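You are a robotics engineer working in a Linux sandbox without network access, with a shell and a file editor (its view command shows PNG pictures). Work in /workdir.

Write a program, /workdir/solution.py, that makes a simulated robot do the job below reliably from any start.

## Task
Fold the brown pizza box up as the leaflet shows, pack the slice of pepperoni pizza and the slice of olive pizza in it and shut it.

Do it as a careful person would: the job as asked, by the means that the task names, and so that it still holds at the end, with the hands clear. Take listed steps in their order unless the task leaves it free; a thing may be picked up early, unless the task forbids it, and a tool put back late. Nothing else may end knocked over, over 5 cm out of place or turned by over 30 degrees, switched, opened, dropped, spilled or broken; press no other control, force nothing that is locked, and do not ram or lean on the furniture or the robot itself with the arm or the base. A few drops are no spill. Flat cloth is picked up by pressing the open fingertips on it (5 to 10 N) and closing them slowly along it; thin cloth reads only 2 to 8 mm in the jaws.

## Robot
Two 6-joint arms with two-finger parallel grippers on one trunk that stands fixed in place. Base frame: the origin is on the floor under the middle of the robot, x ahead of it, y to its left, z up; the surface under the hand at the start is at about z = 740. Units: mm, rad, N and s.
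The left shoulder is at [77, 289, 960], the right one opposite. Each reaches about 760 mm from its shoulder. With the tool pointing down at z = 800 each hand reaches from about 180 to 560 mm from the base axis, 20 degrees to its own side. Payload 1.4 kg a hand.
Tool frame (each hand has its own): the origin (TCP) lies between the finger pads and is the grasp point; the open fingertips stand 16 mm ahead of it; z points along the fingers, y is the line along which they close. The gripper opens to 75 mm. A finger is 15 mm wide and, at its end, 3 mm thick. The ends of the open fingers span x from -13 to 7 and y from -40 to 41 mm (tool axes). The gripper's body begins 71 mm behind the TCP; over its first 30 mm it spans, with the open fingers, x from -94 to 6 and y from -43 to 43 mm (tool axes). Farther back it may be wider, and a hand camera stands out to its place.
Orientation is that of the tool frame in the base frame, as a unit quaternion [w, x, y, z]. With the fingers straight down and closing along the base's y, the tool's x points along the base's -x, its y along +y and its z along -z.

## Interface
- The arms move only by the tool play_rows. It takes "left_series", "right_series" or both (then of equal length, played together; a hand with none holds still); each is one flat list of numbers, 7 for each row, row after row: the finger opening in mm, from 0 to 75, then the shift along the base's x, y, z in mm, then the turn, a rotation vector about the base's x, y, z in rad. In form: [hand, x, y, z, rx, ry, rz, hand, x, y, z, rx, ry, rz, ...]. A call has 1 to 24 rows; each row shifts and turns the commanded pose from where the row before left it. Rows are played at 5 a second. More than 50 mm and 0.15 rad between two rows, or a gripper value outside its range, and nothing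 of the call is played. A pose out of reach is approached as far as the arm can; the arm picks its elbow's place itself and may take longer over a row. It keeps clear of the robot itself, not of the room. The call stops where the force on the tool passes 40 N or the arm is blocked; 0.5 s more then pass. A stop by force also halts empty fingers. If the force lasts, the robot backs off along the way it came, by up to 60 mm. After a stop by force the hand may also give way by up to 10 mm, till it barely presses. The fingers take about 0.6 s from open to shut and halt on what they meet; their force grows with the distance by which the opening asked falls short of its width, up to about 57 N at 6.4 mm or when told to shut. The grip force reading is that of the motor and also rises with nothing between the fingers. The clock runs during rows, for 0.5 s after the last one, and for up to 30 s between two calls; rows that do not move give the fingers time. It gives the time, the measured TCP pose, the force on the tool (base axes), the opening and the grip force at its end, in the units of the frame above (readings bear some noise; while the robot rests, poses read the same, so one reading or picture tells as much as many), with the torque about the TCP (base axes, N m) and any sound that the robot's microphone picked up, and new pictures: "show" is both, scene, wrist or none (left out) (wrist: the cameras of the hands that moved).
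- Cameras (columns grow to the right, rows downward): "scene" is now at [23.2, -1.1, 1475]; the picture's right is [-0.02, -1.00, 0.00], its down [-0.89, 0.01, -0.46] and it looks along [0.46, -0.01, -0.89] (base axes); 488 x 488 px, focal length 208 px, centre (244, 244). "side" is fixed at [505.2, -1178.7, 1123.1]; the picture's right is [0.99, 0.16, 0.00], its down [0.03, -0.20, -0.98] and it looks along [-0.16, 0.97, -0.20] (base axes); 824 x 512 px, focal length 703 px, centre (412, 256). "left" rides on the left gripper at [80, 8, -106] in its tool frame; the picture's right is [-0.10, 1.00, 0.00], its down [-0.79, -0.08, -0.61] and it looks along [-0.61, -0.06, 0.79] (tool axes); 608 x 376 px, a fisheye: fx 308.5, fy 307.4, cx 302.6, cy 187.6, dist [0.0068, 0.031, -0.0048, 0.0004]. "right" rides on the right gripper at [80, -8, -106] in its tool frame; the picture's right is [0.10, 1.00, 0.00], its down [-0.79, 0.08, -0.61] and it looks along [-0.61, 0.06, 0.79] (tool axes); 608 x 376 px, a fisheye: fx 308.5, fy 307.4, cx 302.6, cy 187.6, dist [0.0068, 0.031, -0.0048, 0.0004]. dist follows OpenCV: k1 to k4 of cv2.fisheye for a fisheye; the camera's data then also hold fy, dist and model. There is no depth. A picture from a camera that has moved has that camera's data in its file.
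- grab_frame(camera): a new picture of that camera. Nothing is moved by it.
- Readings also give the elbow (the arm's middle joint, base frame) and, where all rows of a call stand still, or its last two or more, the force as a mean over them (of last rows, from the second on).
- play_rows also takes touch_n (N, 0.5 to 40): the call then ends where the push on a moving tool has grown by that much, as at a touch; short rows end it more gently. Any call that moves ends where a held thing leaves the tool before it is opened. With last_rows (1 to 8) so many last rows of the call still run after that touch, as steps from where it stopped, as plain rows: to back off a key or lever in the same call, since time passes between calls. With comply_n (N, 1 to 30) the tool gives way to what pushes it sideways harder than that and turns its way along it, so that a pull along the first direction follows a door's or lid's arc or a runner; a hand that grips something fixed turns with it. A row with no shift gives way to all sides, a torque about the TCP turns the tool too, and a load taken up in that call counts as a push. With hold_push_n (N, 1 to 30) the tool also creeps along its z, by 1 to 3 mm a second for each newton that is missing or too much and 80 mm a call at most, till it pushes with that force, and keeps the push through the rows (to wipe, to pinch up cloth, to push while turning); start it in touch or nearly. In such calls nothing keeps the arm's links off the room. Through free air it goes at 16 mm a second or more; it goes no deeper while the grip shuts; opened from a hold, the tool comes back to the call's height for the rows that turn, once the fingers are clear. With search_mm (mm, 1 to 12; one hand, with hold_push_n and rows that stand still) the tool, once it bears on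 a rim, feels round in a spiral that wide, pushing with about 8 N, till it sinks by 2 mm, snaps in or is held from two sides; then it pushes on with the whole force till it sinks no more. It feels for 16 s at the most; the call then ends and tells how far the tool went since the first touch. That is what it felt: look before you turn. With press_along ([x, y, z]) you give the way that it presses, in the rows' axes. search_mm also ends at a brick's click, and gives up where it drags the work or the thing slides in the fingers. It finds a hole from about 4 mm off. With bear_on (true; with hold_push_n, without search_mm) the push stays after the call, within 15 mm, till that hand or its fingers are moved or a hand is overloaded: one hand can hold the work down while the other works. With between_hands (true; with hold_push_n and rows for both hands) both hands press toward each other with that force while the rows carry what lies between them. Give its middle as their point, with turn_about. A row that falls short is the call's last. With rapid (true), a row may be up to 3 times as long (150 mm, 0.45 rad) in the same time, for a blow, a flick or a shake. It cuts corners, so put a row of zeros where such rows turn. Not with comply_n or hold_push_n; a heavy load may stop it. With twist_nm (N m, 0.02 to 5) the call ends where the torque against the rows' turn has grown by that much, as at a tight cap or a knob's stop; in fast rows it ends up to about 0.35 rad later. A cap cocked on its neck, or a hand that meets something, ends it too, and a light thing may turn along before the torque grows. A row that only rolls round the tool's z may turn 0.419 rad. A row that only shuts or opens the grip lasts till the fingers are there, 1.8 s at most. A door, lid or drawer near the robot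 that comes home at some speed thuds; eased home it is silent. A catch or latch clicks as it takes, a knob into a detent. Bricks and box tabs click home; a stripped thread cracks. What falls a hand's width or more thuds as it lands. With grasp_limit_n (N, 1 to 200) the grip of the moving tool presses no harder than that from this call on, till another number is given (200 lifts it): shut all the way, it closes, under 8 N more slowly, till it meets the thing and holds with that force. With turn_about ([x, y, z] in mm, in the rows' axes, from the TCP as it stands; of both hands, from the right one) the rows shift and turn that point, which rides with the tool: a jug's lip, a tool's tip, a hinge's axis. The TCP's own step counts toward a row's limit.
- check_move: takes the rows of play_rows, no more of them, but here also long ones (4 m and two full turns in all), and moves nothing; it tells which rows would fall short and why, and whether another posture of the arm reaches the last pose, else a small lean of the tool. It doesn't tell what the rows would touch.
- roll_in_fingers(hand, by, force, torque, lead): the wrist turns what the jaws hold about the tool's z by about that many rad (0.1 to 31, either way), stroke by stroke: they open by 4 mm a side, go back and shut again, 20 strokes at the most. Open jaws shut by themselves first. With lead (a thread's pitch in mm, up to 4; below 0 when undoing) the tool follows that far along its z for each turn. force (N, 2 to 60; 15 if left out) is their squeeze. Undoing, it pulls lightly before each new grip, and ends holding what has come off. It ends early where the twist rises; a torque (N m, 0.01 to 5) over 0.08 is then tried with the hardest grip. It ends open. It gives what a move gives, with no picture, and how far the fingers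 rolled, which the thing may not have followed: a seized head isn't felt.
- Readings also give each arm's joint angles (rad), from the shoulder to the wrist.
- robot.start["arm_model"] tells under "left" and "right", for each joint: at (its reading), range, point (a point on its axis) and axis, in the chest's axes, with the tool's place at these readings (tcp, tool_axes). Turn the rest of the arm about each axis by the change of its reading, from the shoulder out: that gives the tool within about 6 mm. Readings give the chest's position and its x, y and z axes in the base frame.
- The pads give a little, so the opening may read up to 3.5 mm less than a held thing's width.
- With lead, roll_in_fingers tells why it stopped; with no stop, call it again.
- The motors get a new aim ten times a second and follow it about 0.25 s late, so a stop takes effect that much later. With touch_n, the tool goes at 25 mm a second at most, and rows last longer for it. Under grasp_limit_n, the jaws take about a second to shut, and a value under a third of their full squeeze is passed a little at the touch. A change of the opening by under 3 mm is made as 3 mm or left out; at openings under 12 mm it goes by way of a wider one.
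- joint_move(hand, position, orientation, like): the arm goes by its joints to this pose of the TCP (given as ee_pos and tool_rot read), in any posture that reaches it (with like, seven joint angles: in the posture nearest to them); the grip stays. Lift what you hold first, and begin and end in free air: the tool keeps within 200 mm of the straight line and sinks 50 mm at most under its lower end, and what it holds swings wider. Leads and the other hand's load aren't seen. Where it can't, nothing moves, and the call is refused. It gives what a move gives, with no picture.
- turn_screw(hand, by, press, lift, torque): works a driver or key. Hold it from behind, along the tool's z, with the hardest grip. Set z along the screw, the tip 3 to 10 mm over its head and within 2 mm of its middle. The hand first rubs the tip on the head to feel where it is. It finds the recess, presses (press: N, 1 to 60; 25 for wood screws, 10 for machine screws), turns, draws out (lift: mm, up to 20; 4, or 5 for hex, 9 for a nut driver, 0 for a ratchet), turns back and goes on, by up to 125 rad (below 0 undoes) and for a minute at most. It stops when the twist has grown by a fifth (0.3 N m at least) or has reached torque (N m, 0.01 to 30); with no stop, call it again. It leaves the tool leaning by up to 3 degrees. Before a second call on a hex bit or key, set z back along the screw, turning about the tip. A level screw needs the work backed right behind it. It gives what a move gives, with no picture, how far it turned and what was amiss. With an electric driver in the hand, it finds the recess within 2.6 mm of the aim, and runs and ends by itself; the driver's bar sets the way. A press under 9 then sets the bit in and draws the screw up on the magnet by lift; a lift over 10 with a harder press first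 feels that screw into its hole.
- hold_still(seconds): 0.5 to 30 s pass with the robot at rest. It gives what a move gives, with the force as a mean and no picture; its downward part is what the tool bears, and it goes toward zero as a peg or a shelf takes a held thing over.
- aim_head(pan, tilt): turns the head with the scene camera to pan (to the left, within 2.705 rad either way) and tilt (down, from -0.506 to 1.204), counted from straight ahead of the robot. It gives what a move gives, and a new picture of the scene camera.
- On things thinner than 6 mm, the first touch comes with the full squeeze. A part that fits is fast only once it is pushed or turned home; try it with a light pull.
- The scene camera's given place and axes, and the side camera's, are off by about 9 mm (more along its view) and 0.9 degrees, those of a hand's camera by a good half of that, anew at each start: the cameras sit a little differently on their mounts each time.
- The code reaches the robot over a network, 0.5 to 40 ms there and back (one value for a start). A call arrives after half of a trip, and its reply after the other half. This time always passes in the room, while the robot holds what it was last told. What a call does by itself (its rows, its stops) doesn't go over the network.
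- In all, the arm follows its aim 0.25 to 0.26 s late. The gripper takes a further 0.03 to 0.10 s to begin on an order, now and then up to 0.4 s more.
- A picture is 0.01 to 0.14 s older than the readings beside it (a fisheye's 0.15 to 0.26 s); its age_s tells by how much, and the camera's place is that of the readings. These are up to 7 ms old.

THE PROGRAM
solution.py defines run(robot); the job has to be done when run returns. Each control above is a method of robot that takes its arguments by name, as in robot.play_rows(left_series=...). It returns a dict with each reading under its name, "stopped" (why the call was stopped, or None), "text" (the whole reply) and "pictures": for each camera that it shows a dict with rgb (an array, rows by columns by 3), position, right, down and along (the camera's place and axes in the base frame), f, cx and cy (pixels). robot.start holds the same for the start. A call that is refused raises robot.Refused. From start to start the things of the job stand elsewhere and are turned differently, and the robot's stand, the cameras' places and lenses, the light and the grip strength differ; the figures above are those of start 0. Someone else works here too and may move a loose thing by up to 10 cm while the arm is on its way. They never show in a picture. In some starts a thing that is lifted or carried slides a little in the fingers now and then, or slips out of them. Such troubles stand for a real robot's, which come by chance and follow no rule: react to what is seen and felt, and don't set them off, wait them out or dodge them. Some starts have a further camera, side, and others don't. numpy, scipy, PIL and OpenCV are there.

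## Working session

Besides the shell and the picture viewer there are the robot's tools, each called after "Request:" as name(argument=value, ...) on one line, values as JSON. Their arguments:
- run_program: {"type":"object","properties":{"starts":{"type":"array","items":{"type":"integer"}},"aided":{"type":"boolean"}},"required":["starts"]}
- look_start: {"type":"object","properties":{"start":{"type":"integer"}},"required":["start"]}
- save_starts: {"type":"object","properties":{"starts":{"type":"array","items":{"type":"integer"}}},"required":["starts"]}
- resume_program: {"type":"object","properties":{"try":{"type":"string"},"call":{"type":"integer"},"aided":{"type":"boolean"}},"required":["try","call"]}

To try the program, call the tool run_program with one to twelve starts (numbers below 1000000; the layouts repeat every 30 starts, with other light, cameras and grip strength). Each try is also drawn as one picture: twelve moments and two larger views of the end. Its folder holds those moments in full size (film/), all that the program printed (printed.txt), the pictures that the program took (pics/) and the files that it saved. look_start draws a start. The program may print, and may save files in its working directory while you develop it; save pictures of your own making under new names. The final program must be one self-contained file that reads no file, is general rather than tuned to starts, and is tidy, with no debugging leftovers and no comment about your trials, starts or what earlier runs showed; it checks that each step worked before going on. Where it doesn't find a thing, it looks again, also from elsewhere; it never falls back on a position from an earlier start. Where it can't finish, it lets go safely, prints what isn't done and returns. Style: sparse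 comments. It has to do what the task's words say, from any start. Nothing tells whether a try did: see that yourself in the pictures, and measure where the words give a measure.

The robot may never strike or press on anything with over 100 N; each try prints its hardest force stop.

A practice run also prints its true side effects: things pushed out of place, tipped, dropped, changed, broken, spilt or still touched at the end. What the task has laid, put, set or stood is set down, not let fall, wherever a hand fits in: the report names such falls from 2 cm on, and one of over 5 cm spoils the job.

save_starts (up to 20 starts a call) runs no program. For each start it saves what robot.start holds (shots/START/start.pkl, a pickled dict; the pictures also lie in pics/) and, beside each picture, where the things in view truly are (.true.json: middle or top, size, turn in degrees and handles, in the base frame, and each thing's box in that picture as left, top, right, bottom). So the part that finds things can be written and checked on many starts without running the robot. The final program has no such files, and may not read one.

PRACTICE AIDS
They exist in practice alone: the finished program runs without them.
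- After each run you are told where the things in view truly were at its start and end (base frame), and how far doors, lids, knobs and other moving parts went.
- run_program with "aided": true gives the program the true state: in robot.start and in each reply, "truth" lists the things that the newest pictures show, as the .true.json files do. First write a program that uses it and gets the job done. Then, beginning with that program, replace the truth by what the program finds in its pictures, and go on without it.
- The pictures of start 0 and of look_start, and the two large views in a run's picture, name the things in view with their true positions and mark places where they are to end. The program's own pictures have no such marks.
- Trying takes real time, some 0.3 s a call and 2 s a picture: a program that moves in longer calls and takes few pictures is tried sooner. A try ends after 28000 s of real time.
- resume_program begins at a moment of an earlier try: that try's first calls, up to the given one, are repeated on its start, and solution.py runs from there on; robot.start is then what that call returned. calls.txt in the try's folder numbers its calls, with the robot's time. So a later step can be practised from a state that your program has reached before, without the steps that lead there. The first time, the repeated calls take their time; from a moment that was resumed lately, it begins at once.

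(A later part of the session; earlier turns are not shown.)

Request:
run_program(starts=[210,211,212,213,214,215,216,217,218,219,220,221])

```text
start 210: the program ran to its end; ended at 1697 s after 728 calls; force stops 0; side effects: none; picture: runs/093_start210/film.png
truly, at the start (base frame, mm): brown pizza box middle [296.0, 130.0, 741.0], turned 28.0 degrees; slice of pepperoni pizza middle [340.0, -265.0, 761.0], turned -134.0 degrees; brown pizza box inside top [295.0, 132.0, 743.0], turned 28.0 degrees; slice of olive pizza middle [399.0, -175.0, 761.0], turned 48.0 degrees; wooden serving board middle [370.0, -220.0, 746.0], turned -34.0 degrees; brown pizza box inner wall middle [375.0, -21.0, 741.0], turned to 0.0 degrees (shut 90.0, open 0.0); brown pizza box right side middle [394.0, 181.0, 741.0], turned to 0.0 degrees (shut 90.0, open 0.0); brown pizza box back wall middle [242.0, 233.0, 741.0], turned to -0.0 degrees (shut 90.0, open 0.0); brown pizza box wall top middle [362.0, 3.0, 741.0], turned to -0.0 degrees (shut 90.0, open 0.0); brown pizza box left front ear middle [252.0, -25.0, 741.0], turned to -0.0 degrees (shut 90.0, open 0.0); brown pizza box left side middle [198.0, 79.0, 741.0], turned to 0.0 degrees (shut 90.0, open 0.0); brown pizza box front wall middle [349.0, 27.0, 741.0], turned to -0.0 degrees (shut 90.0, open 0.0); brown pizza box right back ear middle [341.0, 283.0, 741.0], turned to 0.0 degrees (shut 90.0, open 0.0); brown pizza box left back ear middle [145.0, 181.0, 741.0], turned to 0.0 degrees (shut 90.0, open 0.0); brown pizza box right front ear middle [448.0, 77.0, 741.0], turned to -0.0 degrees (shut 90.0, open 0.0); brown pizza box lid middle [191.0, 331.0, 741.0], turned to -0.0 degrees (shut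 90.0, open 0.0)
truly, at the end (base frame, mm): brown pizza box middle [307.0, 118.0, 741.0], turned 1.0 degrees; slice of pepperoni pizza middle [320.0, 161.0, 752.0], turned -118.0 degrees; brown pizza box inside top [307.0, 120.0, 743.0], turned 1.0 degrees; slice of olive pizza middle [308.0, 87.0, 752.0], turned 60.0 degrees; brown pizza box left back ear middle [246.0, 206.0, 766.0], turned to 89.4 degrees (shut 90.0, open 0.0); brown pizza box back wall middle [306.0, 211.0, 766.0], turned to 87.5 degrees (shut 90.0, open 0.0); brown pizza box right back ear middle [365.0, 208.0, 766.0], turned to 89.4 degrees (shut 90.0, open 0.0); wooden serving board middle [370.0, -220.0, 746.0], turned -34.0 degrees; brown pizza box lid middle [307.0, 125.0, 787.0], turned to 94.2 degrees (shut 90.0, open 0.0); brown pizza box left lid wing middle [226.0, 121.0, 768.0], turned to 92.8 degrees (shut 90.0, open 0.0); brown pizza box left side middle [220.0, 117.0, 766.0], turned to 89.5 degrees (shut 90.0, open 0.0); brown pizza box right lid wing middle [389.0, 124.0, 768.0], turned to 90.4 degrees (shut 90.0, open 0.0)
truly, parts that move: brown pizza box inner wall turns from 90 (shut) to 0 (open) degrees: 0 at the start, 0 to 106.1 on the way, 88.4 at the end; brown pizza box right side turns from 90 (shut) to 0 (open) degrees: 0 at the start, 0 to 137.5 on the way, 89.5 at the end; brown pizza box back wall turns from 90 (shut) to 0 (open) degrees: -0 at the start, -0.7 to 90.5 on the way, 87.5 at the end; brown pizza box wall top turns from 90 (shut) to 0 (open) degrees: -0 at the start, -0.2 to 98.1 on the way, 90.7 at the end; brown pizza box left front ear turns from 90 (shut) to 0 (open) degrees: -0 at the start, -4.7 to 171.7 on the way, 89.6 at the end; brown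 pizza box left side turns from 90 (shut) to 0 (open) degrees: 0 at the start, 0 to 137.1 on the way, 89.5 at the end; brown pizza box front wall turns from 90 (shut) to 0 (open) degrees: -0 at the start, -0.1 to 90.8 on the way, 89.4 at the end; brown pizza box right back ear turns from 90 (shut) to 0 (open) degrees: 0 at the start, -5.4 to 167.7 on the way, 89.4 at the end
The box is folded, packed and shut.

start 211: the program ran to its end; ended at 1644 s after 730 calls; force stops 0; side effects: none; picture: runs/093_start211/film.png
truly, at the start (base frame, mm): brown pizza box middle [390.0, 182.0, 741.0], turned 36.0 degrees; slice of pepperoni pizza middle [536.0, -94.0, 761.0], turned 62.0 degrees; brown pizza box inside top [389.0, 183.0, 743.0], turned 36.0 degrees; slice of olive pizza middle [505.0, -196.0, 761.0], turned -116.0 degrees; brown pizza box left side middle [300.0, 117.0, 741.0], turned to 0.0 degrees (shut 90.0, open 0.0); brown pizza box left back ear middle [233.0, 211.0, 741.0], turned to 0.0 degrees (shut 90.0, open 0.0); brown pizza box left front ear middle [368.0, 22.0, 741.0], turned to -0.0 degrees (shut 90.0, open 0.0); brown pizza box back wall middle [322.0, 276.0, 741.0], turned to -0.0 degrees (shut 90.0, open 0.0); brown pizza box front wall middle [457.0, 88.0, 741.0], turned to -0.0 degrees (shut 90.0, open 0.0); brown pizza box wall top middle [473.0, 65.0, 741.0], turned to -0.0 degrees (shut 90.0, open 0.0); brown pizza box inner wall middle [489.0, 43.0, 741.0], turned to -0.0 degrees (shut 90.0, open 0.0); brown pizza box right side middle [480.0, 246.0, 741.0], turned to 0.0 degrees (shut 90.0, open 0.0); brown pizza box left lid wing middle [174.0, 309.0, 741.0], turned to 0.0 degrees (shut 90.0, open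 0.0); brown pizza box right back ear middle [412.0, 340.0, 741.0], turned to 0.0 degrees (shut 90.0, open 0.0); brown pizza box lid middle [258.0, 366.0, 741.0], turned to -0.0 degrees (shut 90.0, open 0.0); brown pizza box right front ear middle [548.0, 151.0, 741.0], turned to -0.0 degrees (shut 90.0, open 0.0)
truly, at the end (base frame, mm): brown pizza box middle [387.0, 121.0, 741.0], turned 2.0 degrees; slice of pepperoni pizza middle [382.0, 156.0, 752.0], turned 122.0 degrees; brown pizza box inside top [387.0, 123.0, 743.0], turned 2.0 degrees; slice of olive pizza middle [393.0, 81.0, 752.0], turned -57.0 degrees; brown pizza box left back ear middle [324.0, 207.0, 766.0], turned to 89.5 degrees (shut 90.0, open 0.0); brown pizza box back wall middle [383.0, 213.0, 766.0], turned to 87.5 degrees (shut 90.0, open 0.0); brown pizza box right back ear middle [443.0, 212.0, 765.0], turned to 89.4 degrees (shut 90.0, open 0.0); brown pizza box left lid wing middle [306.0, 122.0, 767.0], turned to 92.4 degrees (shut 90.0, open 0.0); brown pizza box left side middle [301.0, 117.0, 766.0], turned to 89.6 degrees (shut 90.0, open 0.0); brown pizza box lid middle [387.0, 128.0, 786.0], turned to 94.7 degrees (shut 90.0, open 0.0)
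truly, parts that move: brown pizza box left side turns from 90 (shut) to 0 (open) degrees: 0 at the start, 0 to 134.1 on the way, 89.6 at the end; brown pizza box left back ear turns from 90 (shut) to 0 (open) degrees: 0 at the start, -0.1 to 172 on the way, 89.5 at the end; brown pizza box left front ear turns from 90 (shut) to 0 (open) degrees: -0 at the start, -0.1 to 172 on the way, 89.6 at the end; brown pizza box back wall turns from 90 (shut) to 0 (open) degrees: -0 at the start, -1.1 to 90.5 on the way, 87.5 at the end; brown pizza box front wall turns from 90 (shut) to 0 (open) degrees: -0 at the start, -0.2 to 91.2 on the way, 89.4 at the end; brown pizza box wall top turns from 90 (shut) to 0 (open) degrees: -0 at the start, -0.3 to 98.6 on the way, 89.3 at the end; brown pizza box inner wall turns from 90 (shut) to 0 (open) degrees: -0 at the start, -0 to 109 on the way, 89.9 at the end; brown pizza box right side turns from 90 (shut) to 0 (open) degrees: 0 at the start, 0 to 137.5 on the way, 90 at the end
The box is folded, packed and shut.

start 212: the program ran to its end; ended at 1616 s after 757 calls; force stops 2, the hardest at 40 N; side effects: none; picture: runs/093_start212/film.png
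truly, at the start (base frame, mm): brown pizza box middle [449.0, 195.0, 741.0], turned 1.0 degrees; slice of pepperoni pizza middle [573.0, -222.0, 761.0], turned -144.0 degrees; brown pizza box inside top [449.0, 196.0, 743.0], turned 1.0 degrees; slice of olive pizza middle [647.0, -145.0, 761.0], turned 38.0 degrees; brown pizza box left lid wing middle [344.0, 422.0, 741.0], turned to 0.0 degrees (shut 90.0, open 0.0); brown pizza box lid flap middle [442.0, 527.0, 741.0], turned to 0.0 degrees (shut 90.0, open 0.0); brown pizza box lid middle [445.0, 421.0, 741.0], turned to 0.0 degrees (shut 90.0, open 0.0); brown pizza box left back ear middle [336.0, 308.0, 741.0], turned to 0.0 degrees (shut 90.0, open 0.0); brown pizza box right lid wing middle [545.0, 426.0, 741.0], turned to 0.0 degrees (shut 90.0, open 0.0); brown pizza box back wall middle [447.0, 310.0, 741.0], turned to -0.0 degrees (shut 90.0, open 0.0); brown pizza box right back ear middle [557.0, 312.0, 741.0], turned to 0.0 degrees (shut 90.0, open 0.0); brown pizza box left side middle [338.0, 192.0, 741.0], turned to 0.0 degrees (shut 90.0, open 0.0)
truly, at the end (base frame, mm): brown pizza box middle [412.0, 117.0, 741.0], turned 0.0 degrees; slice of pepperoni pizza middle [414.0, 79.0, 752.0], turned -59.0 degrees; brown pizza box inside top [412.0, 118.0, 743.0], turned 0.0 degrees; slice of olive pizza middle [368.0, 139.0, 752.0], turned -148.0 degrees; brown pizza box left back ear middle [352.0, 205.0, 766.0], turned to 89.5 degrees (shut 90.0, open 0.0); brown pizza box back wall middle [412.0, 209.0, 766.0], turned to 87.5 degrees (shut 90.0, open 0.0); brown pizza box right back ear middle [471.0, 205.0, 765.0], turned to 89.4 degrees (shut 90.0, open 0.0); brown pizza box left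 lid wing middle [331.0, 121.0, 767.0], turned to 94.4 degrees (shut 90.0, open 0.0); brown pizza box left side middle [325.0, 117.0, 766.0], turned to 89.6 degrees (shut 90.0, open 0.0)
truly, parts that move: brown pizza box left lid wing turns from 90 (shut) to 0 (open) degrees: 0 at the start, 0 to 172 on the way, 94.4 at the end; brown pizza box lid flap turns from 90 (shut) to 0 (open) degrees: 0 at the start, 0 to 113 on the way, 85 at the end; brown pizza box lid turns from 90 (shut) to 0 (open) degrees: 0 at the start, -6.2 to 94.7 on the way, 94.7 at the end; brown pizza box left back ear turns from 90 (shut) to 0 (open) degrees: 0 at the start, -0.3 to 172 on the way, 89.5 at the end; brown pizza box right lid wing turns from 90 (shut) to 0 (open) degrees: 0 at the start, 0 to 172 on the way, 90.7 at the end; brown pizza box back wall turns from 90 (shut) to 0 (open) degrees: -0 at the start, -1.2 to 90.5 on the way, 87.5 at the end; brown pizza box right back ear turns from 90 (shut) to 0 (open) degrees: 0 at the start, -3.1 to 169.7 on the way, 89.4 at the end; brown pizza box left side turns from 90 (shut) to 0 (open) degrees: 0 at the start, 0 to 134.3 on the way, 89.6 at the end
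Trouble: stopped in row 16 (left hand): the force on the tool passed its limit at 40 N (the readings are from after the stop); the commanded pose is now the measured one
Trouble: stopped in row 15 (left hand): the force on the tool passed its limit at 40 N (the readings are from after the stop); the commanded pose is now the measured one
The box is folded, packed and shut.

start 213: the program ran to its end; ended at 1706 s after 761 calls; force stops 0; side effects: none; picture: runs/093_start213/film.png
truly, at the start (base frame, mm): brown pizza box middle [422.0, 230.0, 741.0], turned -5.0 degrees; slice of pepperoni pizza middle [421.0, -167.0, 761.0], turned -48.0 degrees; brown pizza box inside top [422.0, 232.0, 743.0], turned -5.0 degrees; slice of olive pizza middle [337.0, -101.0, 761.0], turned 134.0 degrees; brown pizza box left side middle [312.0, 241.0, 741.0], turned to 0.0 degrees (shut 90.0, open 0.0); brown pizza box left back ear middle [323.0, 355.0, 741.0], turned to 0.0 degrees (shut 90.0, open 0.0); brown pizza box left front ear middle [301.0, 124.0, 741.0], turned to -0.0 degrees (shut 90.0, open 0.0); brown pizza box back wall middle [433.0, 346.0, 741.0], turned to -0.0 degrees (shut 90.0, open 0.0); brown pizza box front wall middle [411.0, 115.0, 741.0], turned to -0.0 degrees (shut 90.0, open 0.0); brown pizza box wall top middle [409.0, 88.0, 741.0], turned to -0.0 degrees (shut 90.0, open 0.0); brown pizza box left lid wing middle [343.0, 468.0, 741.0], turned to 0.0 degrees (shut 90.0, open 0.0); brown pizza box inner wall middle [406.0, 61.0, 741.0], turned to 0.0 degrees (shut 90.0, open 0.0); brown pizza box right side middle [532.0, 220.0, 741.0], turned to 0.0 degrees (shut 90.0, open 0.0); brown pizza box lid middle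 [443.0, 456.0, 741.0], turned to 0.0 degrees (shut 90.0, open 0.0); brown pizza box right back ear middle [543.0, 335.0, 741.0], turned to 0.0 degrees (shut 90.0, open 0.0); brown pizza box right front ear middle [521.0, 103.0, 741.0], turned to -0.0 degrees (shut 90.0, open 0.0)
truly, at the end (base frame, mm): brown pizza box middle [329.0, 139.0, 741.0], turned -5.0 degrees; slice of pepperoni pizza middle [327.0, 111.0, 752.0], turned -94.0 degrees; brown pizza box inside top [329.0, 141.0, 743.0], turned -5.0 degrees; slice of olive pizza middle [325.0, 173.0, 752.0], turned 87.0 degrees; brown pizza box left back ear middle [277.0, 233.0, 766.0], turned to 89.4 degrees (shut 90.0, open 0.0); brown pizza box back wall middle [337.0, 232.0, 766.0], turned to 87.1 degrees (shut 90.0, open 0.0); brown pizza box right back ear middle [396.0, 223.0, 765.0], turned to 89.4 degrees (shut 90.0, open 0.0); brown pizza box left lid wing middle [249.0, 149.0, 777.0], turned to 93.4 degrees (shut 90.0, open 0.0); brown pizza box lid middle [330.0, 147.0, 795.0], turned to 89.1 degrees (shut 90.0, open 0.0); brown pizza box left side middle [243.0, 147.0, 766.0], turned to 89.2 degrees (shut 90.0, open 0.0); brown pizza box right lid wing middle [411.0, 136.0, 777.0], turned to 90.1 degrees (shut 90.0, open 0.0); wooden serving board middle [379.0, -134.0, 746.0], turned 52.0 degrees; brown pizza box right side middle [415.0, 132.0, 766.0], turned to 90.6 degrees (shut 90.0, open 0.0)
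truly, parts that move: brown pizza box left side turns from 90 (shut) to 0 (open) degrees: 0 at the start, 0 to 132.2 on the way, 89.2 at the end; brown pizza box left back ear turns from 90 (shut) to 0 (open) degrees: 0 at the start, 0 to 172 on the way, 89.4 at the end; brown pizza box left front ear turns from 90 (shut) to 0 (open) degrees: -0 at the start, -0 to 172 on the way, 89.6 at the end; brown pizza box back wall turns from 90 (shut) to 0 (open) degrees: -0 at the start, -0.4 to 90.5 on the way, 87.1 at the end; brown pizza box front wall turns from 90 (shut) to 0 (open) degrees: -0 at the start, -0 to 91.2 on the way, 89.4 at the end; brown pizza box wall top turns from 90 (shut) to 0 (open) degrees: -0 at the start, -0.1 to 98.2 on the way, 90.5 at the end; brown pizza box left lid wing turns from 90 (shut) to 0 (open) degrees: 0 at the start, 0 to 172 on the way, 93.4 at the end; brown pizza box inner wall turns from 90 (shut) to 0 (open) degrees: 0 at the start, 0 to 109.1 on the way, 89.5 at the end
The box is folded, packed and shut.

start 214: the program ran to its end; ended at 1452 s after 661 calls; force stops 0; side effects: none; picture: runs/093_start214/film.png
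truly, at the start (base frame, mm): brown pizza box middle [374.0, 93.0, 741.0], turned -25.0 degrees; slice of pepperoni pizza middle [311.0, -330.0, 761.0], turned -107.0 degrees; brown pizza box inside top [375.0, 95.0, 743.0], turned -25.0 degrees; slice of olive pizza middle [323.0, -224.0, 761.0], turned 75.0 degrees; wooden serving board middle [317.0, -277.0, 746.0], turned -7.0 degrees; brown pizza box left lid wing middle [382.0, 344.0, 741.0], turned to 0.0 degrees (shut 90.0, open 0.0); brown pizza box lid flap middle [517.0, 393.0, 741.0], turned to 0.0 degrees (shut 90.0, open 0.0); brown pizza box lid middle [471.0, 298.0, 741.0], turned to 0.0 degrees (shut 90.0, open 0.0); brown pizza box inner wall middle [301.0, -60.0, 741.0], turned to 0.0 degrees (shut 90.0, open 0.0); brown pizza box left back ear middle [324.0, 245.0, 741.0], turned to 0.0 degrees (shut 90.0, open 0.0); brown pizza box right front ear middle [423.0, -60.0, 741.0], turned to -0.0 degrees (shut 90.0, open 0.0); brown pizza box wall top middle [312.0, -36.0, 741.0], turned to -0.0 degrees (shut 90.0, open 0.0); brown pizza box front wall middle [324.0, -11.0, 741.0], turned to -0.0 degrees (shut 90.0, open 0.0); brown pizza box back wall middle [424.0, 198.0, 741.0], turned to -0.0 degrees (shut 90.0, open 0.0); brown pizza box right lid wing middle [563.0, 257.0, 741.0], turned to 0.0 degrees (shut 90.0, open 0.0); brown pizza box left front ear middle [224.0, 35.0, 741.0], turned to -0.0 degrees (shut 90.0, open 0.0)
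truly, at the end (base frame, mm): brown pizza box middle [347.0, 85.0, 741.0], turned 1.0 degrees; slice of pepperoni pizza middle [385.0, 96.0, 752.0], turned 32.0 degrees; brown pizza box inside top [347.0, 86.0, 743.0], turned 1.0 degrees; slice of olive pizza middle [317.0, 77.0, 752.0], turned -148.0 degrees; wooden serving board middle [317.0, -277.0, 746.0], turned -7.0 degrees; brown pizza box left back ear middle [286.0, 172.0, 766.0], turned to 89.5 degrees (shut 90.0, open 0.0); brown pizza box back wall middle [346.0, 177.0, 766.0], turned to 87.6 degrees (shut 90.0, open 0.0); brown pizza box right back ear middle [406.0, 174.0, 766.0], turned to 89.4 degrees (shut 90.0, open 0.0)
truly, parts that move: brown pizza box left lid wing turns from 90 (shut) to 0 (open) degrees: 0 at the start, 0 to 172 on the way, 93.3 at the end; brown pizza box lid flap turns from 90 (shut) to 0 (open) degrees: 0 at the start, 0 to 113.9 on the way, 85.1 at the end; brown pizza box lid turns from 90 (shut) to 0 (open) degrees: 0 at the start, -2.4 to 94.6 on the way, 94.6 at the end; brown pizza box inner wall turns from 90 (shut) to 0 (open) degrees: 0 at the start, 0 to 110.8 on the way, 89.8 at the end; brown pizza box left back ear turns from 90 (shut) to 0 (open) degrees: 0 at the start, 0 to 172 on the way, 89.5 at the end; brown pizza box right front ear turns from 90 (shut) to 0 (open) degrees: -0 at the start, -4.4 to 171.5 on the way, 89.6 at the end; brown pizza box wall top turns from 90 (shut) to 0 (open) degrees: -0 at the start, -0.2 to 97.2 on the way, 89.4 at the end; brown pizza box front wall turns from 90 (shut) to 0 (open) degrees: -0 at the start, -0 to 91.2 on the way, 89.4 at the end
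The box is folded, packed and shut.

start 215: the program ran to its end; ended at 1394 s after 607 calls; force stops 0; side effects: none; picture: runs/093_start215/film.png
truly, at the start (base frame, mm): brown pizza box middle [442.0, 63.0, 741.0], turned -17.0 degrees; slice of pepperoni pizza middle [369.0, -365.0, 761.0], turned -105.0 degrees; brown pizza box inside top [443.0, 64.0, 743.0], turned -17.0 degrees; slice of olive pizza middle [377.0, -258.0, 761.0], turned 77.0 degrees; brown pizza box left lid wing middle [413.0, 312.0, 741.0], turned to 0.0 degrees (shut 90.0, open 0.0); wooden serving board middle [373.0, -312.0, 746.0], turned -5.0 degrees; brown pizza box left back ear middle [371.0, 205.0, 741.0], turned to 0.0 degrees (shut 90.0, open 0.0); brown pizza box inner wall middle [393.0, -100.0, 741.0], turned to 0.0 degrees (shut 90.0, open 0.0); brown pizza box lid flap middle [540.0, 380.0, 741.0], turned to 0.0 degrees (shut 90.0, open 0.0); brown pizza box lid middle [509.0, 279.0, 741.0], turned to 0.0 degrees (shut 90.0, open 0.0); brown pizza box wall top middle [400.0, -74.0, 741.0], turned to -0.0 degrees (shut 90.0, open 0.0); brown pizza box front wall middle [409.0, -48.0, 741.0], turned to -0.0 degrees (shut 90.0, open 0.0); brown pizza box left front ear middle [302.0, -17.0, 741.0], turned to -0.0 degrees (shut 90.0, open 0.0); brown pizza box back wall middle [476.0, 173.0, 741.0], turned to -0.0 degrees (shut 90.0, open 0.0); brown pizza box right front ear middle [514.0, -82.0, 741.0], turned to -0.0 degrees (shut 90.0, open 0.0); brown pizza box left side middle [337.0, 95.0, 741.0], turned to 0.0 degrees (shut 90.0, open 0.0)
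truly, at the end (base frame, mm): brown pizza box middle [380.0, 127.0, 742.0], turned 13.0 degrees; slice of pepperoni pizza middle [369.0, -365.0, 761.0], turned -105.0 degrees; brown pizza box inside top [380.0, 128.0, 743.0], turned 13.0 degrees; slice of olive pizza middle [377.0, -258.0, 761.0], turned 77.0 degrees; brown pizza box lid flap middle [306.0, 450.0, 742.0], turned to 0.1 degrees (shut 90.0, open 0.0); brown pizza box left lid wing middle [231.0, 328.0, 742.0], turned to 0.1 degrees (shut 90.0, open 0.0); brown pizza box lid middle [330.0, 347.0, 741.0], turned to 0.0 degrees (shut 90.0, open 0.0); wooden serving board middle [373.0, -312.0, 746.0], turned -5.0 degrees; brown pizza box right lid wing middle [427.0, 373.0, 742.0], turned to 0.1 degrees (shut 90.0, open 0.0); brown pizza box back wall middle [354.0, 240.0, 742.0], turned to -0.1 degrees (shut 90.0, open 0.0); brown pizza box left back ear middle [302.0, 199.0, 766.0], turned to 90.2 degrees (shut 90.0, open 0.0); brown pizza box right back ear middle [419.0, 226.0, 766.0], turned to 89.8 degrees (shut 90.0, open 0.0); brown pizza box left side middle [296.0, 107.0, 766.0], turned to 89.2 degrees (shut 90.0, open 0.0)
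truly, parts that move: brown pizza box left lid wing turns from 90 (shut) to 0 (open) degrees: 0 at the start, 0 to 0.2 on the way, 0.1 at the end; brown pizza box left back ear turns from 90 (shut) to 0 (open) degrees: 0 at the start, 0 to 172 on the way, 90.2 at the end; brown pizza box inner wall turns from 90 (shut) to 0 (open) degrees: 0 at the start, 0 to 109.7 on the way, 88.8 at the end; brown pizza box lid flap turns from 90 (shut) to 0 (open) degrees: 0 at the start, 0 to 0.1 on the way, 0.1 at the end; brown pizza box lid turns from 90 (shut) to 0 (open) degrees: 0 at the start, -0.1 to 0.1 on the way, 0 at the end; brown pizza box wall top turns from 90 (shut) to 0 (open) degrees: -0 at the start, -0.2 to 98.1 on the way, 90.3 at the end; brown pizza box front wall turns from 90 (shut) to 0 (open) degrees: -0 at the start, -0.1 to 91.2 on the way, 89.4 at the end; brown pizza box left front ear turns from 90 (shut) to 0 (open) degrees: -0 at the start, -0 to 170.8 on the way, 89.6 at the end
Trouble: the crease doesn't take
Trouble: the crease doesn't take
Trouble: the crease doesn't take
Trouble: the crease doesn't take
Trouble: the crease doesn't take
Trouble: the crease doesn't take
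Not done: raise the lid's wings; raise the lid's flap; raise the back wall; pack the slices; shut the lid

start 216: the program ran to its end; ended at 1875 s after 884 calls; force stops 0; side effects: pizza pepperoni was dropped, not set down; slice of pepperoni pizza was let fall 6 cm into its place; picture: runs/093_start216/film.png
truly, at the start (base frame, mm): brown pizza box middle [370.0, 222.0, 741.0], turned 8.0 degrees; slice of pepperoni pizza middle [453.0, -179.0, 761.0], turned -95.0 degrees; brown pizza box inside top [370.0, 224.0, 743.0], turned 8.0 degrees; slice of olive pizza middle [442.0, -73.0, 761.0], turned 87.0 degrees; brown pizza box front wall middle [385.0, 108.0, 741.0], turned to -0.0 degrees (shut 90.0, open 0.0); brown pizza box wall top middle [389.0, 81.0, 741.0], turned to -0.0 degrees (shut 90.0, open 0.0); brown pizza box left side middle [260.0, 208.0, 741.0], turned to 0.0 degrees (shut 90.0, open 0.0); brown pizza box left front ear middle [276.0, 91.0, 741.0], turned to -0.0 degrees (shut 90.0, open 0.0); brown pizza box inner wall middle [392.0, 54.0, 741.0], turned to 0.0 degrees (shut 90.0, open 0.0); brown pizza box right side middle [480.0, 237.0, 741.0], turned to 0.0 degrees (shut 90.0, open 0.0); brown pizza box right front ear middle [495.0, 121.0, 741.0], turned to -0.0 degrees (shut 90.0, open 0.0); brown pizza box back wall middle [355.0, 337.0, 741.0], turned to -0.0 degrees (shut 90.0, open 0.0); brown pizza box left back ear middle [245.0, 322.0, 741.0], turned to 0.0 degrees (shut 90.0, open 0.0); brown pizza box right back ear middle [464.0, 351.0, 741.0], turned to 0.0 degrees (shut 90.0, open 0.0); brown pizza box lid middle [340.0, 447.0, 741.0], turned to 0.0 degrees (shut 90.0, open 0.0); brown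 pizza box left lid wing middle [240.0, 437.0, 741.0], turned to 0.0 degrees (shut 90.0, open 0.0)
truly, at the end (base frame, mm): brown pizza box middle [368.0, 89.0, 741.0], turned 4.0 degrees; slice of pepperoni pizza middle [373.0, 130.0, 752.0], turned -113.0 degrees; brown pizza box inside top [368.0, 90.0, 743.0], turned 4.0 degrees; slice of olive pizza middle [364.0, 45.0, 751.0], turned 75.0 degrees; brown pizza box left back ear middle [302.0, 172.0, 766.0], turned to 89.5 degrees (shut 90.0, open 0.0); brown pizza box back wall middle [361.0, 181.0, 766.0], turned to 87.5 degrees (shut 90.0, open 0.0); brown pizza box right back ear middle [421.0, 181.0, 766.0], turned to 89.5 degrees (shut 90.0, open 0.0); brown pizza box left lid wing middle [286.0, 87.0, 767.0], turned to 89.4 degrees (shut 90.0, open 0.0); brown pizza box lid middle [368.0, 96.0, 786.0], turned to 94.7 degrees (shut 90.0, open 0.0); brown pizza box left side middle [282.0, 82.0, 766.0], turned to 89.6 degrees (shut 90.0, open 0.0)
truly, parts that move: brown pizza box front wall turns from 90 (shut) to 0 (open) degrees: -0 at the start, -0 to 90.6 on the way, 89.4 at the end; brown pizza box wall top turns from 90 (shut) to 0 (open) degrees: -0 at the start, -0.2 to 97.9 on the way, 89.7 at the end; brown pizza box left side turns from 90 (shut) to 0 (open) degrees: 0 at the start, 0 to 135.6 on the way, 89.6 at the end; brown pizza box left front ear turns from 90 (shut) to 0 (open) degrees: -0 at the start, -2.3 to 165.3 on the way, 89.6 at the end; brown pizza box inner wall turns from 90 (shut) to 0 (open) degrees: 0 at the start, 0 to 108.6 on the way, 89.5 at the end; brown pizza box right side turns from 90 (shut) to 0 (open) degrees: 0 at the start, 0 to 137 on the way, 89.6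 at the end; brown pizza box right front ear turns from 90 (shut) to 0 (open) degrees: -0 at the start, -4.4 to 171.4 on the way, 89.6 at the end; brown pizza box back wall turns from 90 (shut) to 0 (open) degrees: -0 at the start, -0.9 to 90.5 on the way, 87.5 at the end
Trouble: stopped in row 1 (right hand): the held thing left the tool; the commanded pose is now the measured one
The box is folded, packed and shut.

start 217: the program ran to its end; ended at 1354 s after 678 calls; force stops 0; side effects: none; picture: runs/093_start217/film.png
truly, at the start (base frame, mm): brown pizza box middle [349.0, 91.0, 741.0], turned -29.0 degrees; slice of pepperoni pizza middle [314.0, -228.0, 761.0], turned 155.0 degrees; brown pizza box inside top [350.0, 92.0, 743.0], turned -29.0 degrees; slice of olive pizza middle [417.0, -255.0, 761.0], turned -23.0 degrees; brown pizza box left side middle [252.0, 144.0, 741.0], turned to 0.0 degrees (shut 90.0, open 0.0); brown pizza box front wall middle [293.0, -11.0, 741.0], turned to -0.0 degrees (shut 90.0, open 0.0); brown pizza box back wall middle [405.0, 192.0, 741.0], turned to -0.0 degrees (shut 90.0, open 0.0); brown pizza box left front ear middle [195.0, 41.0, 741.0], turned to -0.0 degrees (shut 90.0, open 0.0); brown pizza box left back ear middle [308.0, 245.0, 741.0], turned to 0.0 degrees (shut 90.0, open 0.0); brown pizza box wall top middle [280.0, -35.0, 741.0], turned to -0.0 degrees (shut 90.0, open 0.0); brown pizza box right side middle [446.0, 37.0, 741.0], turned to 0.0 degrees (shut 90.0, open 0.0); brown pizza box inner wall middle [267.0, -58.0, 741.0], turned to 0.0 degrees (shut 90.0, open 0.0); brown pizza box right front ear middle [389.0, -65.0, 741.0], turned to -0.0 degrees (shut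 90.0, open 0.0); brown pizza box right back ear middle [501.0, 138.0, 741.0], turned to 0.0 degrees (shut 90.0, open 0.0); brown pizza box lid middle [458.0, 289.0, 741.0], turned to 0.0 degrees (shut 90.0, open 0.0); brown pizza box left lid wing middle [371.0, 340.0, 741.0], turned to 0.0 degrees (shut 90.0, open 0.0)
truly, at the end (base frame, mm): brown pizza box middle [405.0, 35.0, 741.0], turned 23.0 degrees; slice of pepperoni pizza middle [378.0, 18.0, 752.0], turned -126.0 degrees; brown pizza box inside top [404.0, 36.0, 743.0], turned 23.0 degrees; slice of olive pizza middle [437.0, 58.0, 752.0], turned 54.0 degrees; wooden serving board middle [365.0, -241.0, 746.0], turned -105.0 degrees
truly, parts that move: brown pizza box left side turns from 90 (shut) to 0 (open) degrees: 0 at the start, 0 to 135.6 on the way, 89.6 at the end; brown pizza box front wall turns from 90 (shut) to 0 (open) degrees: -0 at the start, -0 to 90.7 on the way, 89.4 at the end; brown pizza box back wall turns from 90 (shut) to 0 (open) degrees: -0 at the start, -1.2 to 90.5 on the way, 87.5 at the end; brown pizza box left front ear turns from 90 (shut) to 0 (open) degrees: -0 at the start, -2.3 to 171.2 on the way, 89.6 at the end; brown pizza box left back ear turns from 90 (shut) to 0 (open) degrees: 0 at the start, -2.3 to 172 on the way, 89.5 at the end; brown pizza box wall top turns from 90 (shut) to 0 (open) degrees: -0 at the start, -0.2 to 98.5 on the way, 90.4 at the end; brown pizza box right side turns from 90 (shut) to 0 (open) degrees: 0 at the start, 0 to 136.6 on the way, 90 at the end; brown pizza box inner wall turns from 90 (shut) to 0 (open) degrees: 0 at the start, 0 to 100.5 on the way, 88.8 at the end
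The box is folded, packed and shut.

start 218: the program ran to its end; ended at 1634 s after 750 calls; force stops 0; side effects: none; picture: runs/093_start218/film.png
truly, at the start (base frame, mm): brown pizza box middle [273.0, 264.0, 741.0], turned 13.0 degrees; slice of pepperoni pizza middle [411.0, -168.0, 761.0], turned -115.0 degrees; brown pizza box inside top [272.0, 266.0, 743.0], turned 13.0 degrees; slice of olive pizza middle [438.0, -64.0, 761.0], turned 67.0 degrees; brown pizza box right side middle [381.0, 288.0, 741.0], turned to 0.0 degrees (shut 90.0, open 0.0); brown pizza box back wall middle [247.0, 377.0, 741.0], turned to -0.0 degrees (shut 90.0, open 0.0); brown pizza box left side middle [165.0, 240.0, 741.0], turned to 0.0 degrees (shut 90.0, open 0.0); brown pizza box front wall middle [298.0, 151.0, 741.0], turned to -0.0 degrees (shut 90.0, open 0.0); brown pizza box right back ear middle [355.0, 401.0, 741.0], turned to 0.0 degrees (shut 90.0, open 0.0); brown pizza box wall top middle [304.0, 124.0, 741.0], turned to -0.0 degrees (shut 90.0, open 0.0); brown pizza box left back ear middle [140.0, 352.0, 741.0], turned to 0.0 degrees (shut 90.0, open 0.0); brown pizza box right front ear middle [406.0, 174.0, 741.0], turned to -0.0 degrees (shut 90.0, open 0.0); brown pizza box left front ear middle [190.0, 125.0, 741.0], turned to -0.0 degrees (shut 90.0, open 0.0); brown pizza box inner wall middle [310.0, 98.0, 741.0], turned to 0.0 degrees (shut 90.0, open 0.0); brown pizza box lid middle [223.0, 485.0, 741.0], turned to 0.0 degrees (shut 90.0, open 0.0); brown pizza box right lid wing middle [321.0, 510.0, 741.0], turned to 0.0 degrees (shut 90.0, open 0.0)
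truly, at the end (base frame, mm): brown pizza box middle [338.0, 122.0, 741.0], turned 13.0 degrees; slice of pepperoni pizza middle [341.0, 169.0, 752.0], turned -106.0 degrees; brown pizza box inside top [337.0, 124.0, 743.0], turned 13.0 degrees; slice of olive pizza middle [346.0, 94.0, 752.0], turned 73.0 degrees; brown pizza box back wall middle [317.0, 212.0, 766.0], turned to 88.3 degrees (shut 90.0, open 0.0); brown pizza box left back ear middle [259.0, 195.0, 766.0], turned to 89.5 degrees (shut 90.0, open 0.0); brown pizza box right back ear middle [376.0, 222.0, 766.0], turned to 89.6 degrees (shut 90.0, open 0.0); brown pizza box lid middle [336.0, 128.0, 786.0], turned to 93.9 degrees (shut 90.0, open 0.0); brown pizza box left lid wing middle [258.0, 107.0, 767.0], turned to 94.6 degrees (shut 90.0, open 0.0)
truly, parts that move: brown pizza box right side turns from 90 (shut) to 0 (open) degrees: 0 at the start, 0 to 138.9 on the way, 89.5 at the end; brown pizza box back wall turns from 90 (shut) to 0 (open) degrees: -0 at the start, -0.7 to 90.5 on the way, 88.3 at the end; brown pizza box left side turns from 90 (shut) to 0 (open) degrees: 0 at the start, 0 to 138.5 on the way, 89.5 at the end; brown pizza box front wall turns from 90 (shut) to 0 (open) degrees: -0 at the start, -0 to 91.3 on the way, 89.4 at the end; brown pizza box right back ear turns from 90 (shut) to 0 (open) degrees: 0 at the start, -8.4 to 172 on the way, 89.6 at the end; brown pizza box wall top turns from 90 (shut) to 0 (open) degrees: -0 at the start, -0.2 to 96.5 on the way, 90.5 at the end; brown pizza box left back ear turns from 90 (shut) to 0 (open) degrees: 0 at the start, -7.6 to 172 on the way, 89.5 at the end; brown pizza box right front ear turns from 90 (shut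) to 0 (open) degrees: -0 at the start, -8.4 to 165.3 on the way, 89.6 at the end
Trouble: right hand out of reach, approached as far as the arm can row 10 (row 10: the arm would meet the robot's body; short by 3.0 mm and 0.105 rad)
The box is folded, packed and shut.

start 219: the program ran to its end; ended at 1507 s after 684 calls; force stops 0; side effects: none; picture: runs/093_start219/film.png
truly, at the start (base frame, mm): brown pizza box middle [314.0, 79.0, 741.0], turned 11.0 degrees; slice of pepperoni pizza middle [350.0, -206.0, 761.0], turned 20.0 degrees; brown pizza box inside top [314.0, 81.0, 743.0], turned 11.0 degrees; slice of olive pizza middle [258.0, -261.0, 761.0], turned -158.0 degrees; wooden serving board middle [304.0, -234.0, 746.0], turned 120.0 degrees; brown pizza box right side middle [423.0, 100.0, 741.0], turned to 0.0 degrees (shut 90.0, open 0.0); brown pizza box back wall middle [292.0, 193.0, 741.0], turned to -0.0 degrees (shut 90.0, open 0.0); brown pizza box front wall middle [336.0, -35.0, 741.0], turned to -0.0 degrees (shut 90.0, open 0.0); brown pizza box left side middle [205.0, 58.0, 741.0], turned to 0.0 degrees (shut 90.0, open 0.0); brown pizza box wall top middle [341.0, -62.0, 741.0], turned to -0.0 degrees (shut 90.0, open 0.0); brown pizza box right back ear middle [401.0, 213.0, 741.0], turned to 0.0 degrees (shut 90.0, open 0.0); brown pizza box inner wall middle [346.0, -88.0, 741.0], turned to 0.0 degrees (shut 90.0, open 0.0); brown pizza box right front ear middle [445.0, -16.0, 741.0], turned to -0.0 degrees (shut 90.0, open 0.0); brown pizza box left back ear middle [184.0, 171.0, 741.0], turned to 0.0 degrees (shut 90.0, open 0.0); brown pizza box left front ear middle [228.0, -57.0, 741.0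], turned to -0.0 degrees (shut 90.0, open 0.0); brown pizza box lid middle [271.0, 301.0, 741.0], turned to 0.0 degrees (shut 90.0, open 0.0)
truly, at the end (base frame, mm): brown pizza box middle [317.0, 212.0, 741.0], turned 3.0 degrees; slice of pepperoni pizza middle [350.0, -206.0, 761.0], turned 20.0 degrees; brown pizza box inside top [317.0, 214.0, 743.0], turned 3.0 degrees; slice of olive pizza middle [258.0, -261.0, 761.0], turned -158.0 degrees; brown pizza box left lid wing middle [204.0, 436.0, 742.0], turned to 0.4 degrees (shut 90.0, open 0.0); brown pizza box lid middle [305.0, 438.0, 741.0], turned to 0.0 degrees (shut 90.0, open 0.0); brown pizza box lid flap middle [299.0, 544.0, 742.0], turned to 0.1 degrees (shut 90.0, open 0.0); brown pizza box left back ear middle [252.0, 297.0, 766.0], turned to 90.2 degrees (shut 90.0, open 0.0); brown pizza box right lid wing middle [405.0, 447.0, 745.0], turned to 10.4 degrees (shut 90.0, open 0.0); brown pizza box back wall middle [311.0, 328.0, 741.0], turned to -0.0 degrees (shut 90.0, open 0.0); brown pizza box right back ear middle [371.0, 305.0, 765.0], turned to 87.5 degrees (shut 90.0, open 0.0); brown pizza box left side middle [230.0, 207.0, 766.0], turned to 89.2 degrees (shut 90.0, open 0.0); wooden serving board middle [304.0, -234.0, 746.0], turned 120.0 degrees; brown pizza box right side middle [403.0, 217.0, 766.0], turned to 90.6 degrees (shut 90.0, open 0.0); brown pizza box wall top middle [322.0, 124.0, 790.0], turned to 89.8 degrees (shut 90.0, open 0.0); brown pizza box left front ear middle [264.0, 121.0, 766.0], turned to 89.6 degrees (shut 90.0, open 0.0)
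truly, parts that move: brown pizza box right side turns from 90 (shut) to 0 (open) degrees: 0 at the start, 0 to 137.6 on the way, 90.6 at the end; brown pizza box back wall turns from 90 (shut) to 0 (open) degrees: -0 at the start, -0.9 to 0.6 on the way, -0 at the end; brown pizza box front wall turns from 90 (shut) to 0 (open) degrees: -0 at the start, -0 to 91.3 on the way, 89.4 at the end; brown pizza box left side turns from 90 (shut) to 0 (open) degrees: 0 at the start, 0 to 135.4 on the way, 89.2 at the end; brown pizza box wall top turns from 90 (shut) to 0 (open) degrees: -0 at the start, -0.2 to 95.5 on the way, 89.8 at the end; brown pizza box right back ear turns from 90 (shut) to 0 (open) degrees: 0 at the start, -5.8 to 169.6 on the way, 87.5 at the end; brown pizza box inner wall turns from 90 (shut) to 0 (open) degrees: 0 at the start, 0 to 108.9 on the way, 89.4 at the end; brown pizza box right front ear turns from 90 (shut) to 0 (open) degrees: -0 at the start, -5.8 to 170.1 on the way, 89.6 at the end
Trouble: the crease doesn't take
Trouble: the crease doesn't take
Trouble: the crease doesn't take
Trouble: the crease doesn't take
Trouble: the crease doesn't take
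Trouble: the crease doesn't take
Not done: raise the lid's wings; raise the lid's flap; raise the back wall; pack the slices; shut the lid

start 220: the program ran to its end; ended at 1886 s after 840 calls; force stops 3, the hardest at 40 N; side effects: none; picture: runs/093_start220/film.png
truly, at the start (base frame, mm): brown pizza box middle [375.0, 157.0, 741.0], turned -15.0 degrees; slice of pepperoni pizza middle [563.0, -224.0, 761.0], turned -75.0 degrees; brown pizza box inside top [375.0, 159.0, 743.0], turned -15.0 degrees; slice of olive pizza middle [517.0, -128.0, 761.0], turned 107.0 degrees; brown pizza box left side middle [268.0, 187.0, 741.0], turned to 0.0 degrees (shut 90.0, open 0.0); brown pizza box front wall middle [344.0, 46.0, 741.0], turned to -0.0 degrees (shut 90.0, open 0.0); brown pizza box left front ear middle [237.0, 73.0, 741.0], turned to -0.0 degrees (shut 90.0, open 0.0); brown pizza box wall top middle [336.0, 19.0, 741.0], turned to -0.0 degrees (shut 90.0, open 0.0); brown pizza box inner wall middle [329.0, -7.0, 741.0], turned to 0.0 degrees (shut 90.0, open 0.0); brown pizza box right side middle [481.0, 128.0, 741.0], turned to 0.0 degrees (shut 90.0, open 0.0); brown pizza box left back ear middle [299.0, 298.0, 741.0], turned to 0.0 degrees (shut 90.0, open 0.0); brown pizza box back wall middle [405.0, 269.0, 741.0], turned to -0.0 degrees (shut 90.0, open 0.0); brown pizza box right front ear middle [450.0, 14.0, 741.0], turned to -0.0 degrees (shut 90.0, open 0.0); brown pizza box right back ear middle [512.0, 239.0, 741.0], turned to 0.0 degrees (shut 90.0, open 0.0); brown pizza box lid middle [435.0, 375.0, 741.0], turned to 0.0 degrees (shut 90.0, open 0.0); brown pizza box left lid wing middle [339.0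, 405.0, 741.0], turned to 0.0 degrees (shut 90.0, open 0.0)
truly, at the end (base frame, mm): brown pizza box middle [367.0, 98.0, 741.0], turned -11.0 degrees; slice of pepperoni pizza middle [406.0, 105.0, 752.0], turned 20.0 degrees; brown pizza box inside top [367.0, 99.0, 743.0], turned -11.0 degrees; slice of olive pizza middle [333.0, 98.0, 752.0], turned -161.0 degrees; brown pizza box left back ear middle [325.0, 196.0, 766.0], turned to 89.4 degrees (shut 90.0, open 0.0); brown pizza box back wall middle [384.0, 189.0, 766.0], turned to 87.5 degrees (shut 90.0, open 0.0); brown pizza box left lid wing middle [287.0, 117.0, 768.0], turned to 90.1 degrees (shut 90.0, open 0.0); brown pizza box left side middle [282.0, 114.0, 766.0], turned to 89.6 degrees (shut 90.0, open 0.0); brown pizza box right back ear middle [442.0, 173.0, 765.0], turned to 89.4 degrees (shut 90.0, open 0.0); brown pizza box lid middle [368.0, 104.0, 786.0], turned to 94.5 degrees (shut 90.0, open 0.0)
truly, parts that move: brown pizza box left side turns from 90 (shut) to 0 (open) degrees: 0 at the start, 0 to 128.2 on the way, 89.6 at the end; brown pizza box front wall turns from 90 (shut) to 0 (open) degrees: -0 at the start, -0 to 90.9 on the way, 89.4 at the end; brown pizza box left front ear turns from 90 (shut) to 0 (open) degrees: -0 at the start, -0.1 to 161.7 on the way, 89.6 at the end; brown pizza box wall top turns from 90 (shut) to 0 (open) degrees: -0 at the start, -0.2 to 98.4 on the way, 90.1 at the end; brown pizza box inner wall turns from 90 (shut) to 0 (open) degrees: 0 at the start, 0 to 109.9 on the way, 89.1 at the end; brown pizza box right side turns from 90 (shut) to 0 (open) degrees: 0 at the start, 0 to 138.2 on the way, 90.2 at the end; brown pizza box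 left back ear turns from 90 (shut) to 0 (open) degrees: 0 at the start, 0 to 172 on the way, 89.4 at the end; brown pizza box back wall turns from 90 (shut) to 0 (open) degrees: -0 at the start, -0.5 to 90.5 on the way, 87.5 at the end
Trouble: stopped in row 21 (left hand): the force on the tool passed its limit at 40 N (the readings are from after the stop); the commanded pose is now the measured one
Trouble: stopped in row 18 (left hand): the force on the tool passed its limit at 40 N (the readings are from after the stop); the commanded pose is now the measured one
Trouble: stopped in row 18 (left hand): the force on the tool passed its limit at 40 N (the readings are from after the stop); the commanded pose is now the measured one
Trouble: the box can't be made out
The box is folded, packed and shut.

start 221: the program ran to its end; ended at 1525 s after 709 calls; force stops 0; side effects: none; picture: runs/093_start221/film.png
truly, at the start (base frame, mm): brown pizza box middle [357.0, 203.0, 741.0], turned -28.0 degrees; slice of pepperoni pizza middle [405.0, -140.0, 761.0], turned 128.0 degrees; brown pizza box inside top [358.0, 204.0, 743.0], turned -28.0 degrees; slice of olive pizza middle [486.0, -210.0, 761.0], turned -50.0 degrees; brown pizza box front wall middle [302.0, 101.0, 741.0], turned to -0.0 degrees (shut 90.0, open 0.0); brown pizza box wall top middle [289.0, 77.0, 741.0], turned to -0.0 degrees (shut 90.0, open 0.0); brown pizza box left front ear middle [204.0, 152.0, 741.0], turned to -0.0 degrees (shut 90.0, open 0.0); brown pizza box left side middle [260.0, 256.0, 741.0], turned to 0.0 degrees (shut 90.0, open 0.0); brown pizza box inner wall middle [276.0, 53.0, 741.0], turned to 0.0 degrees (shut 90.0, open 0.0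); brown pizza box right front ear middle [398.0, 47.0, 741.0], turned to -0.0 degrees (shut 90.0, open 0.0); brown pizza box right side middle [454.0, 150.0, 741.0], turned to 0.0 degrees (shut 90.0, open 0.0); brown pizza box back wall middle [412.0, 305.0, 741.0], turned to -0.0 degrees (shut 90.0, open 0.0); brown pizza box left back ear middle [315.0, 357.0, 741.0], turned to 0.0 degrees (shut 90.0, open 0.0); brown pizza box right back ear middle [509.0, 252.0, 741.0], turned to 0.0 degrees (shut 90.0, open 0.0); brown pizza box lid middle [465.0, 402.0, 741.0], turned to 0.0 degrees (shut 90.0, open 0.0); brown pizza box left lid wing middle [378.0, 453.0, 741.0], turned to 0.0 degrees (shut 90.0, open 0.0)
truly, at the end (base frame, mm): brown pizza box middle [326.0, 93.0, 741.0], turned 2.0 degrees; slice of pepperoni pizza middle [316.0, 60.0, 752.0], turned 63.0 degrees; brown pizza box inside top [326.0, 95.0, 743.0], turned 2.0 degrees; slice of olive pizza middle [366.0, 105.0, 752.0], turned 32.0 degrees; brown pizza box left back ear middle [262.0, 179.0, 766.0], turned to 89.6 degrees (shut 90.0, open 0.0); brown pizza box back wall middle [322.0, 186.0, 766.0], turned to 87.6 degrees (shut 90.0, open 0.0); brown pizza box right back ear middle [382.0, 184.0, 766.0], turned to 89.6 degrees (shut 90.0, open 0.0); brown pizza box lid middle [326.0, 100.0, 786.0], turned to 94.5 degrees (shut 90.0, open 0.0); brown pizza box left lid wing middle [245.0, 94.0, 767.0], turned to 93.8 degrees (shut 90.0, open 0.0); brown pizza box left side middle [239.0, 90.0, 766.0], turned to 89.6 degrees (shut 90.0, open 0.0)
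truly, parts that move: brown pizza box front wall turns from 90 (shut) to 0 (open) degrees: -0 at the start, -0.1 to 91.3 on the way, 89.4 at the end; brown pizza box wall top turns from 90 (shut) to 0 (open) degrees: -0 at the start, -0.3 to 98.2 on the way, 90 at the end; brown pizza box left front ear turns from 90 (shut) to 0 (open) degrees: -0 at the start, -3.1 to 165.6 on the way, 89.6 at the end; brown pizza box left side turns from 90 (shut) to 0 (open) degrees: 0 at the start, 0 to 136.1 on the way, 89.6 at the end; brown pizza box inner wall turns from 90 (shut) to 0 (open) degrees: 0 at the start, 0 to 105.9 on the way, 89.2 at the end; brown pizza box right front ear turns from 90 (shut) to 0 (open) degrees: -0 at the start, -2.4 to 151.8 on the way, 89.6 at the end; brown pizza box right side turns from 90 (shut) to 0 (open) degrees: 0 at the start, 0 to 135.6 on the way, 89.6 at the end; brown pizza box back wall turns from 90 (shut) to 0 (open) degrees: -0 at the start, -0.2 to 90.5 on the way, 87.6 at the end
The box is folded, packed and shut.
```

```bash
cd /workdir; ls runs/093_start215 | head; ls runs/093_start215/pics | wc -l; ls runs/093_start215/pics | tail -3; sed -n 420,436p runs/093_start215/calls.txt | cut -c1-200; sed -n 40,72p src/e_moves.py
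```

```text
calls.txt
film
film.png
pics
printed.txt
solution.py
230
649_left.png
654_left.json
654_left.png
420 960.5 s play_rows
421 962.9 s play_rows
422 963.8 s play_rows
423 963.8 s grab_frame
424 964.6 s grab_frame
425 967.2 s play_rows
426 968.2 s play_rows
427 968.2 s grab_frame
428 970.1 s play_rows
429 970.8 s play_rows
430 971.7 s play_rows
431 972.6 s play_rows
432 973.6 s play_rows
433 977.5 s play_rows
434 979.1 s play_rows
435 981.1 s play_rows
436 982.0 s play_rows
class Creaser:
    """One finger pins the card beside a crease while the other raises the panel beyond it."""

    def __init__(self, hinge, along, flip, pitch):
        _, point, self.out, _ = PANELS[hinge]
        self.axis, self.pitch = cross(self.out, Z), pitch
        self.point = point + along * self.axis + (6 * abs(np.sin(rad(pitch))) - CARD / 2) * Z
        self.heading = deg(np.arctan2(self.axis[1], self.axis[0])) + flip
        self.cost = abs(pitch) + abs(along) / 20

    @classmethod
    def ways(cls, hinge):
        return [cls(hinge, *way) for way in grid((-30, 0, 30), (0, 180), (-10, 0, 10, 20))]

    def pose(self, lean, width, back, height=CARD, opening=None, press=0, roll=0, pull=0, share=1):
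        r = attitude(self.heading, self.out * lean, self.pitch)
        half = r[:, 1] * np.sign(r[:, 1] @ self.out) * (width / 2 + 1.25)
        return Pose(self.point - back * self.out + height * Z + half, r,
                    width if opening is None else opening, -press * Z - pull * self.out,
                    cross(half * share, press * Z) + roll * self.axis)

    def views(self):
        """From straight above, a low fold looks like none; it shows better from beyond its edge."""
        return [Viewer(self.pose(0, 75, back, 75), back / 8) for back in (-20, 0, 22, 60)]

    def keys(self):
        return [self.pose(5.5, 75, 22, 75), self.pose(5.5, 75, 22, press=18, share=0),
                self.pose(-33, 62, 20, press=23, roll=270, pull=3),
                self.pose(-33, 50, 46, press=23, roll=250, pull=3),
                self.pose(-25, 28, 46, press=23, roll=-60, pull=3)]


class Sweeper:
```

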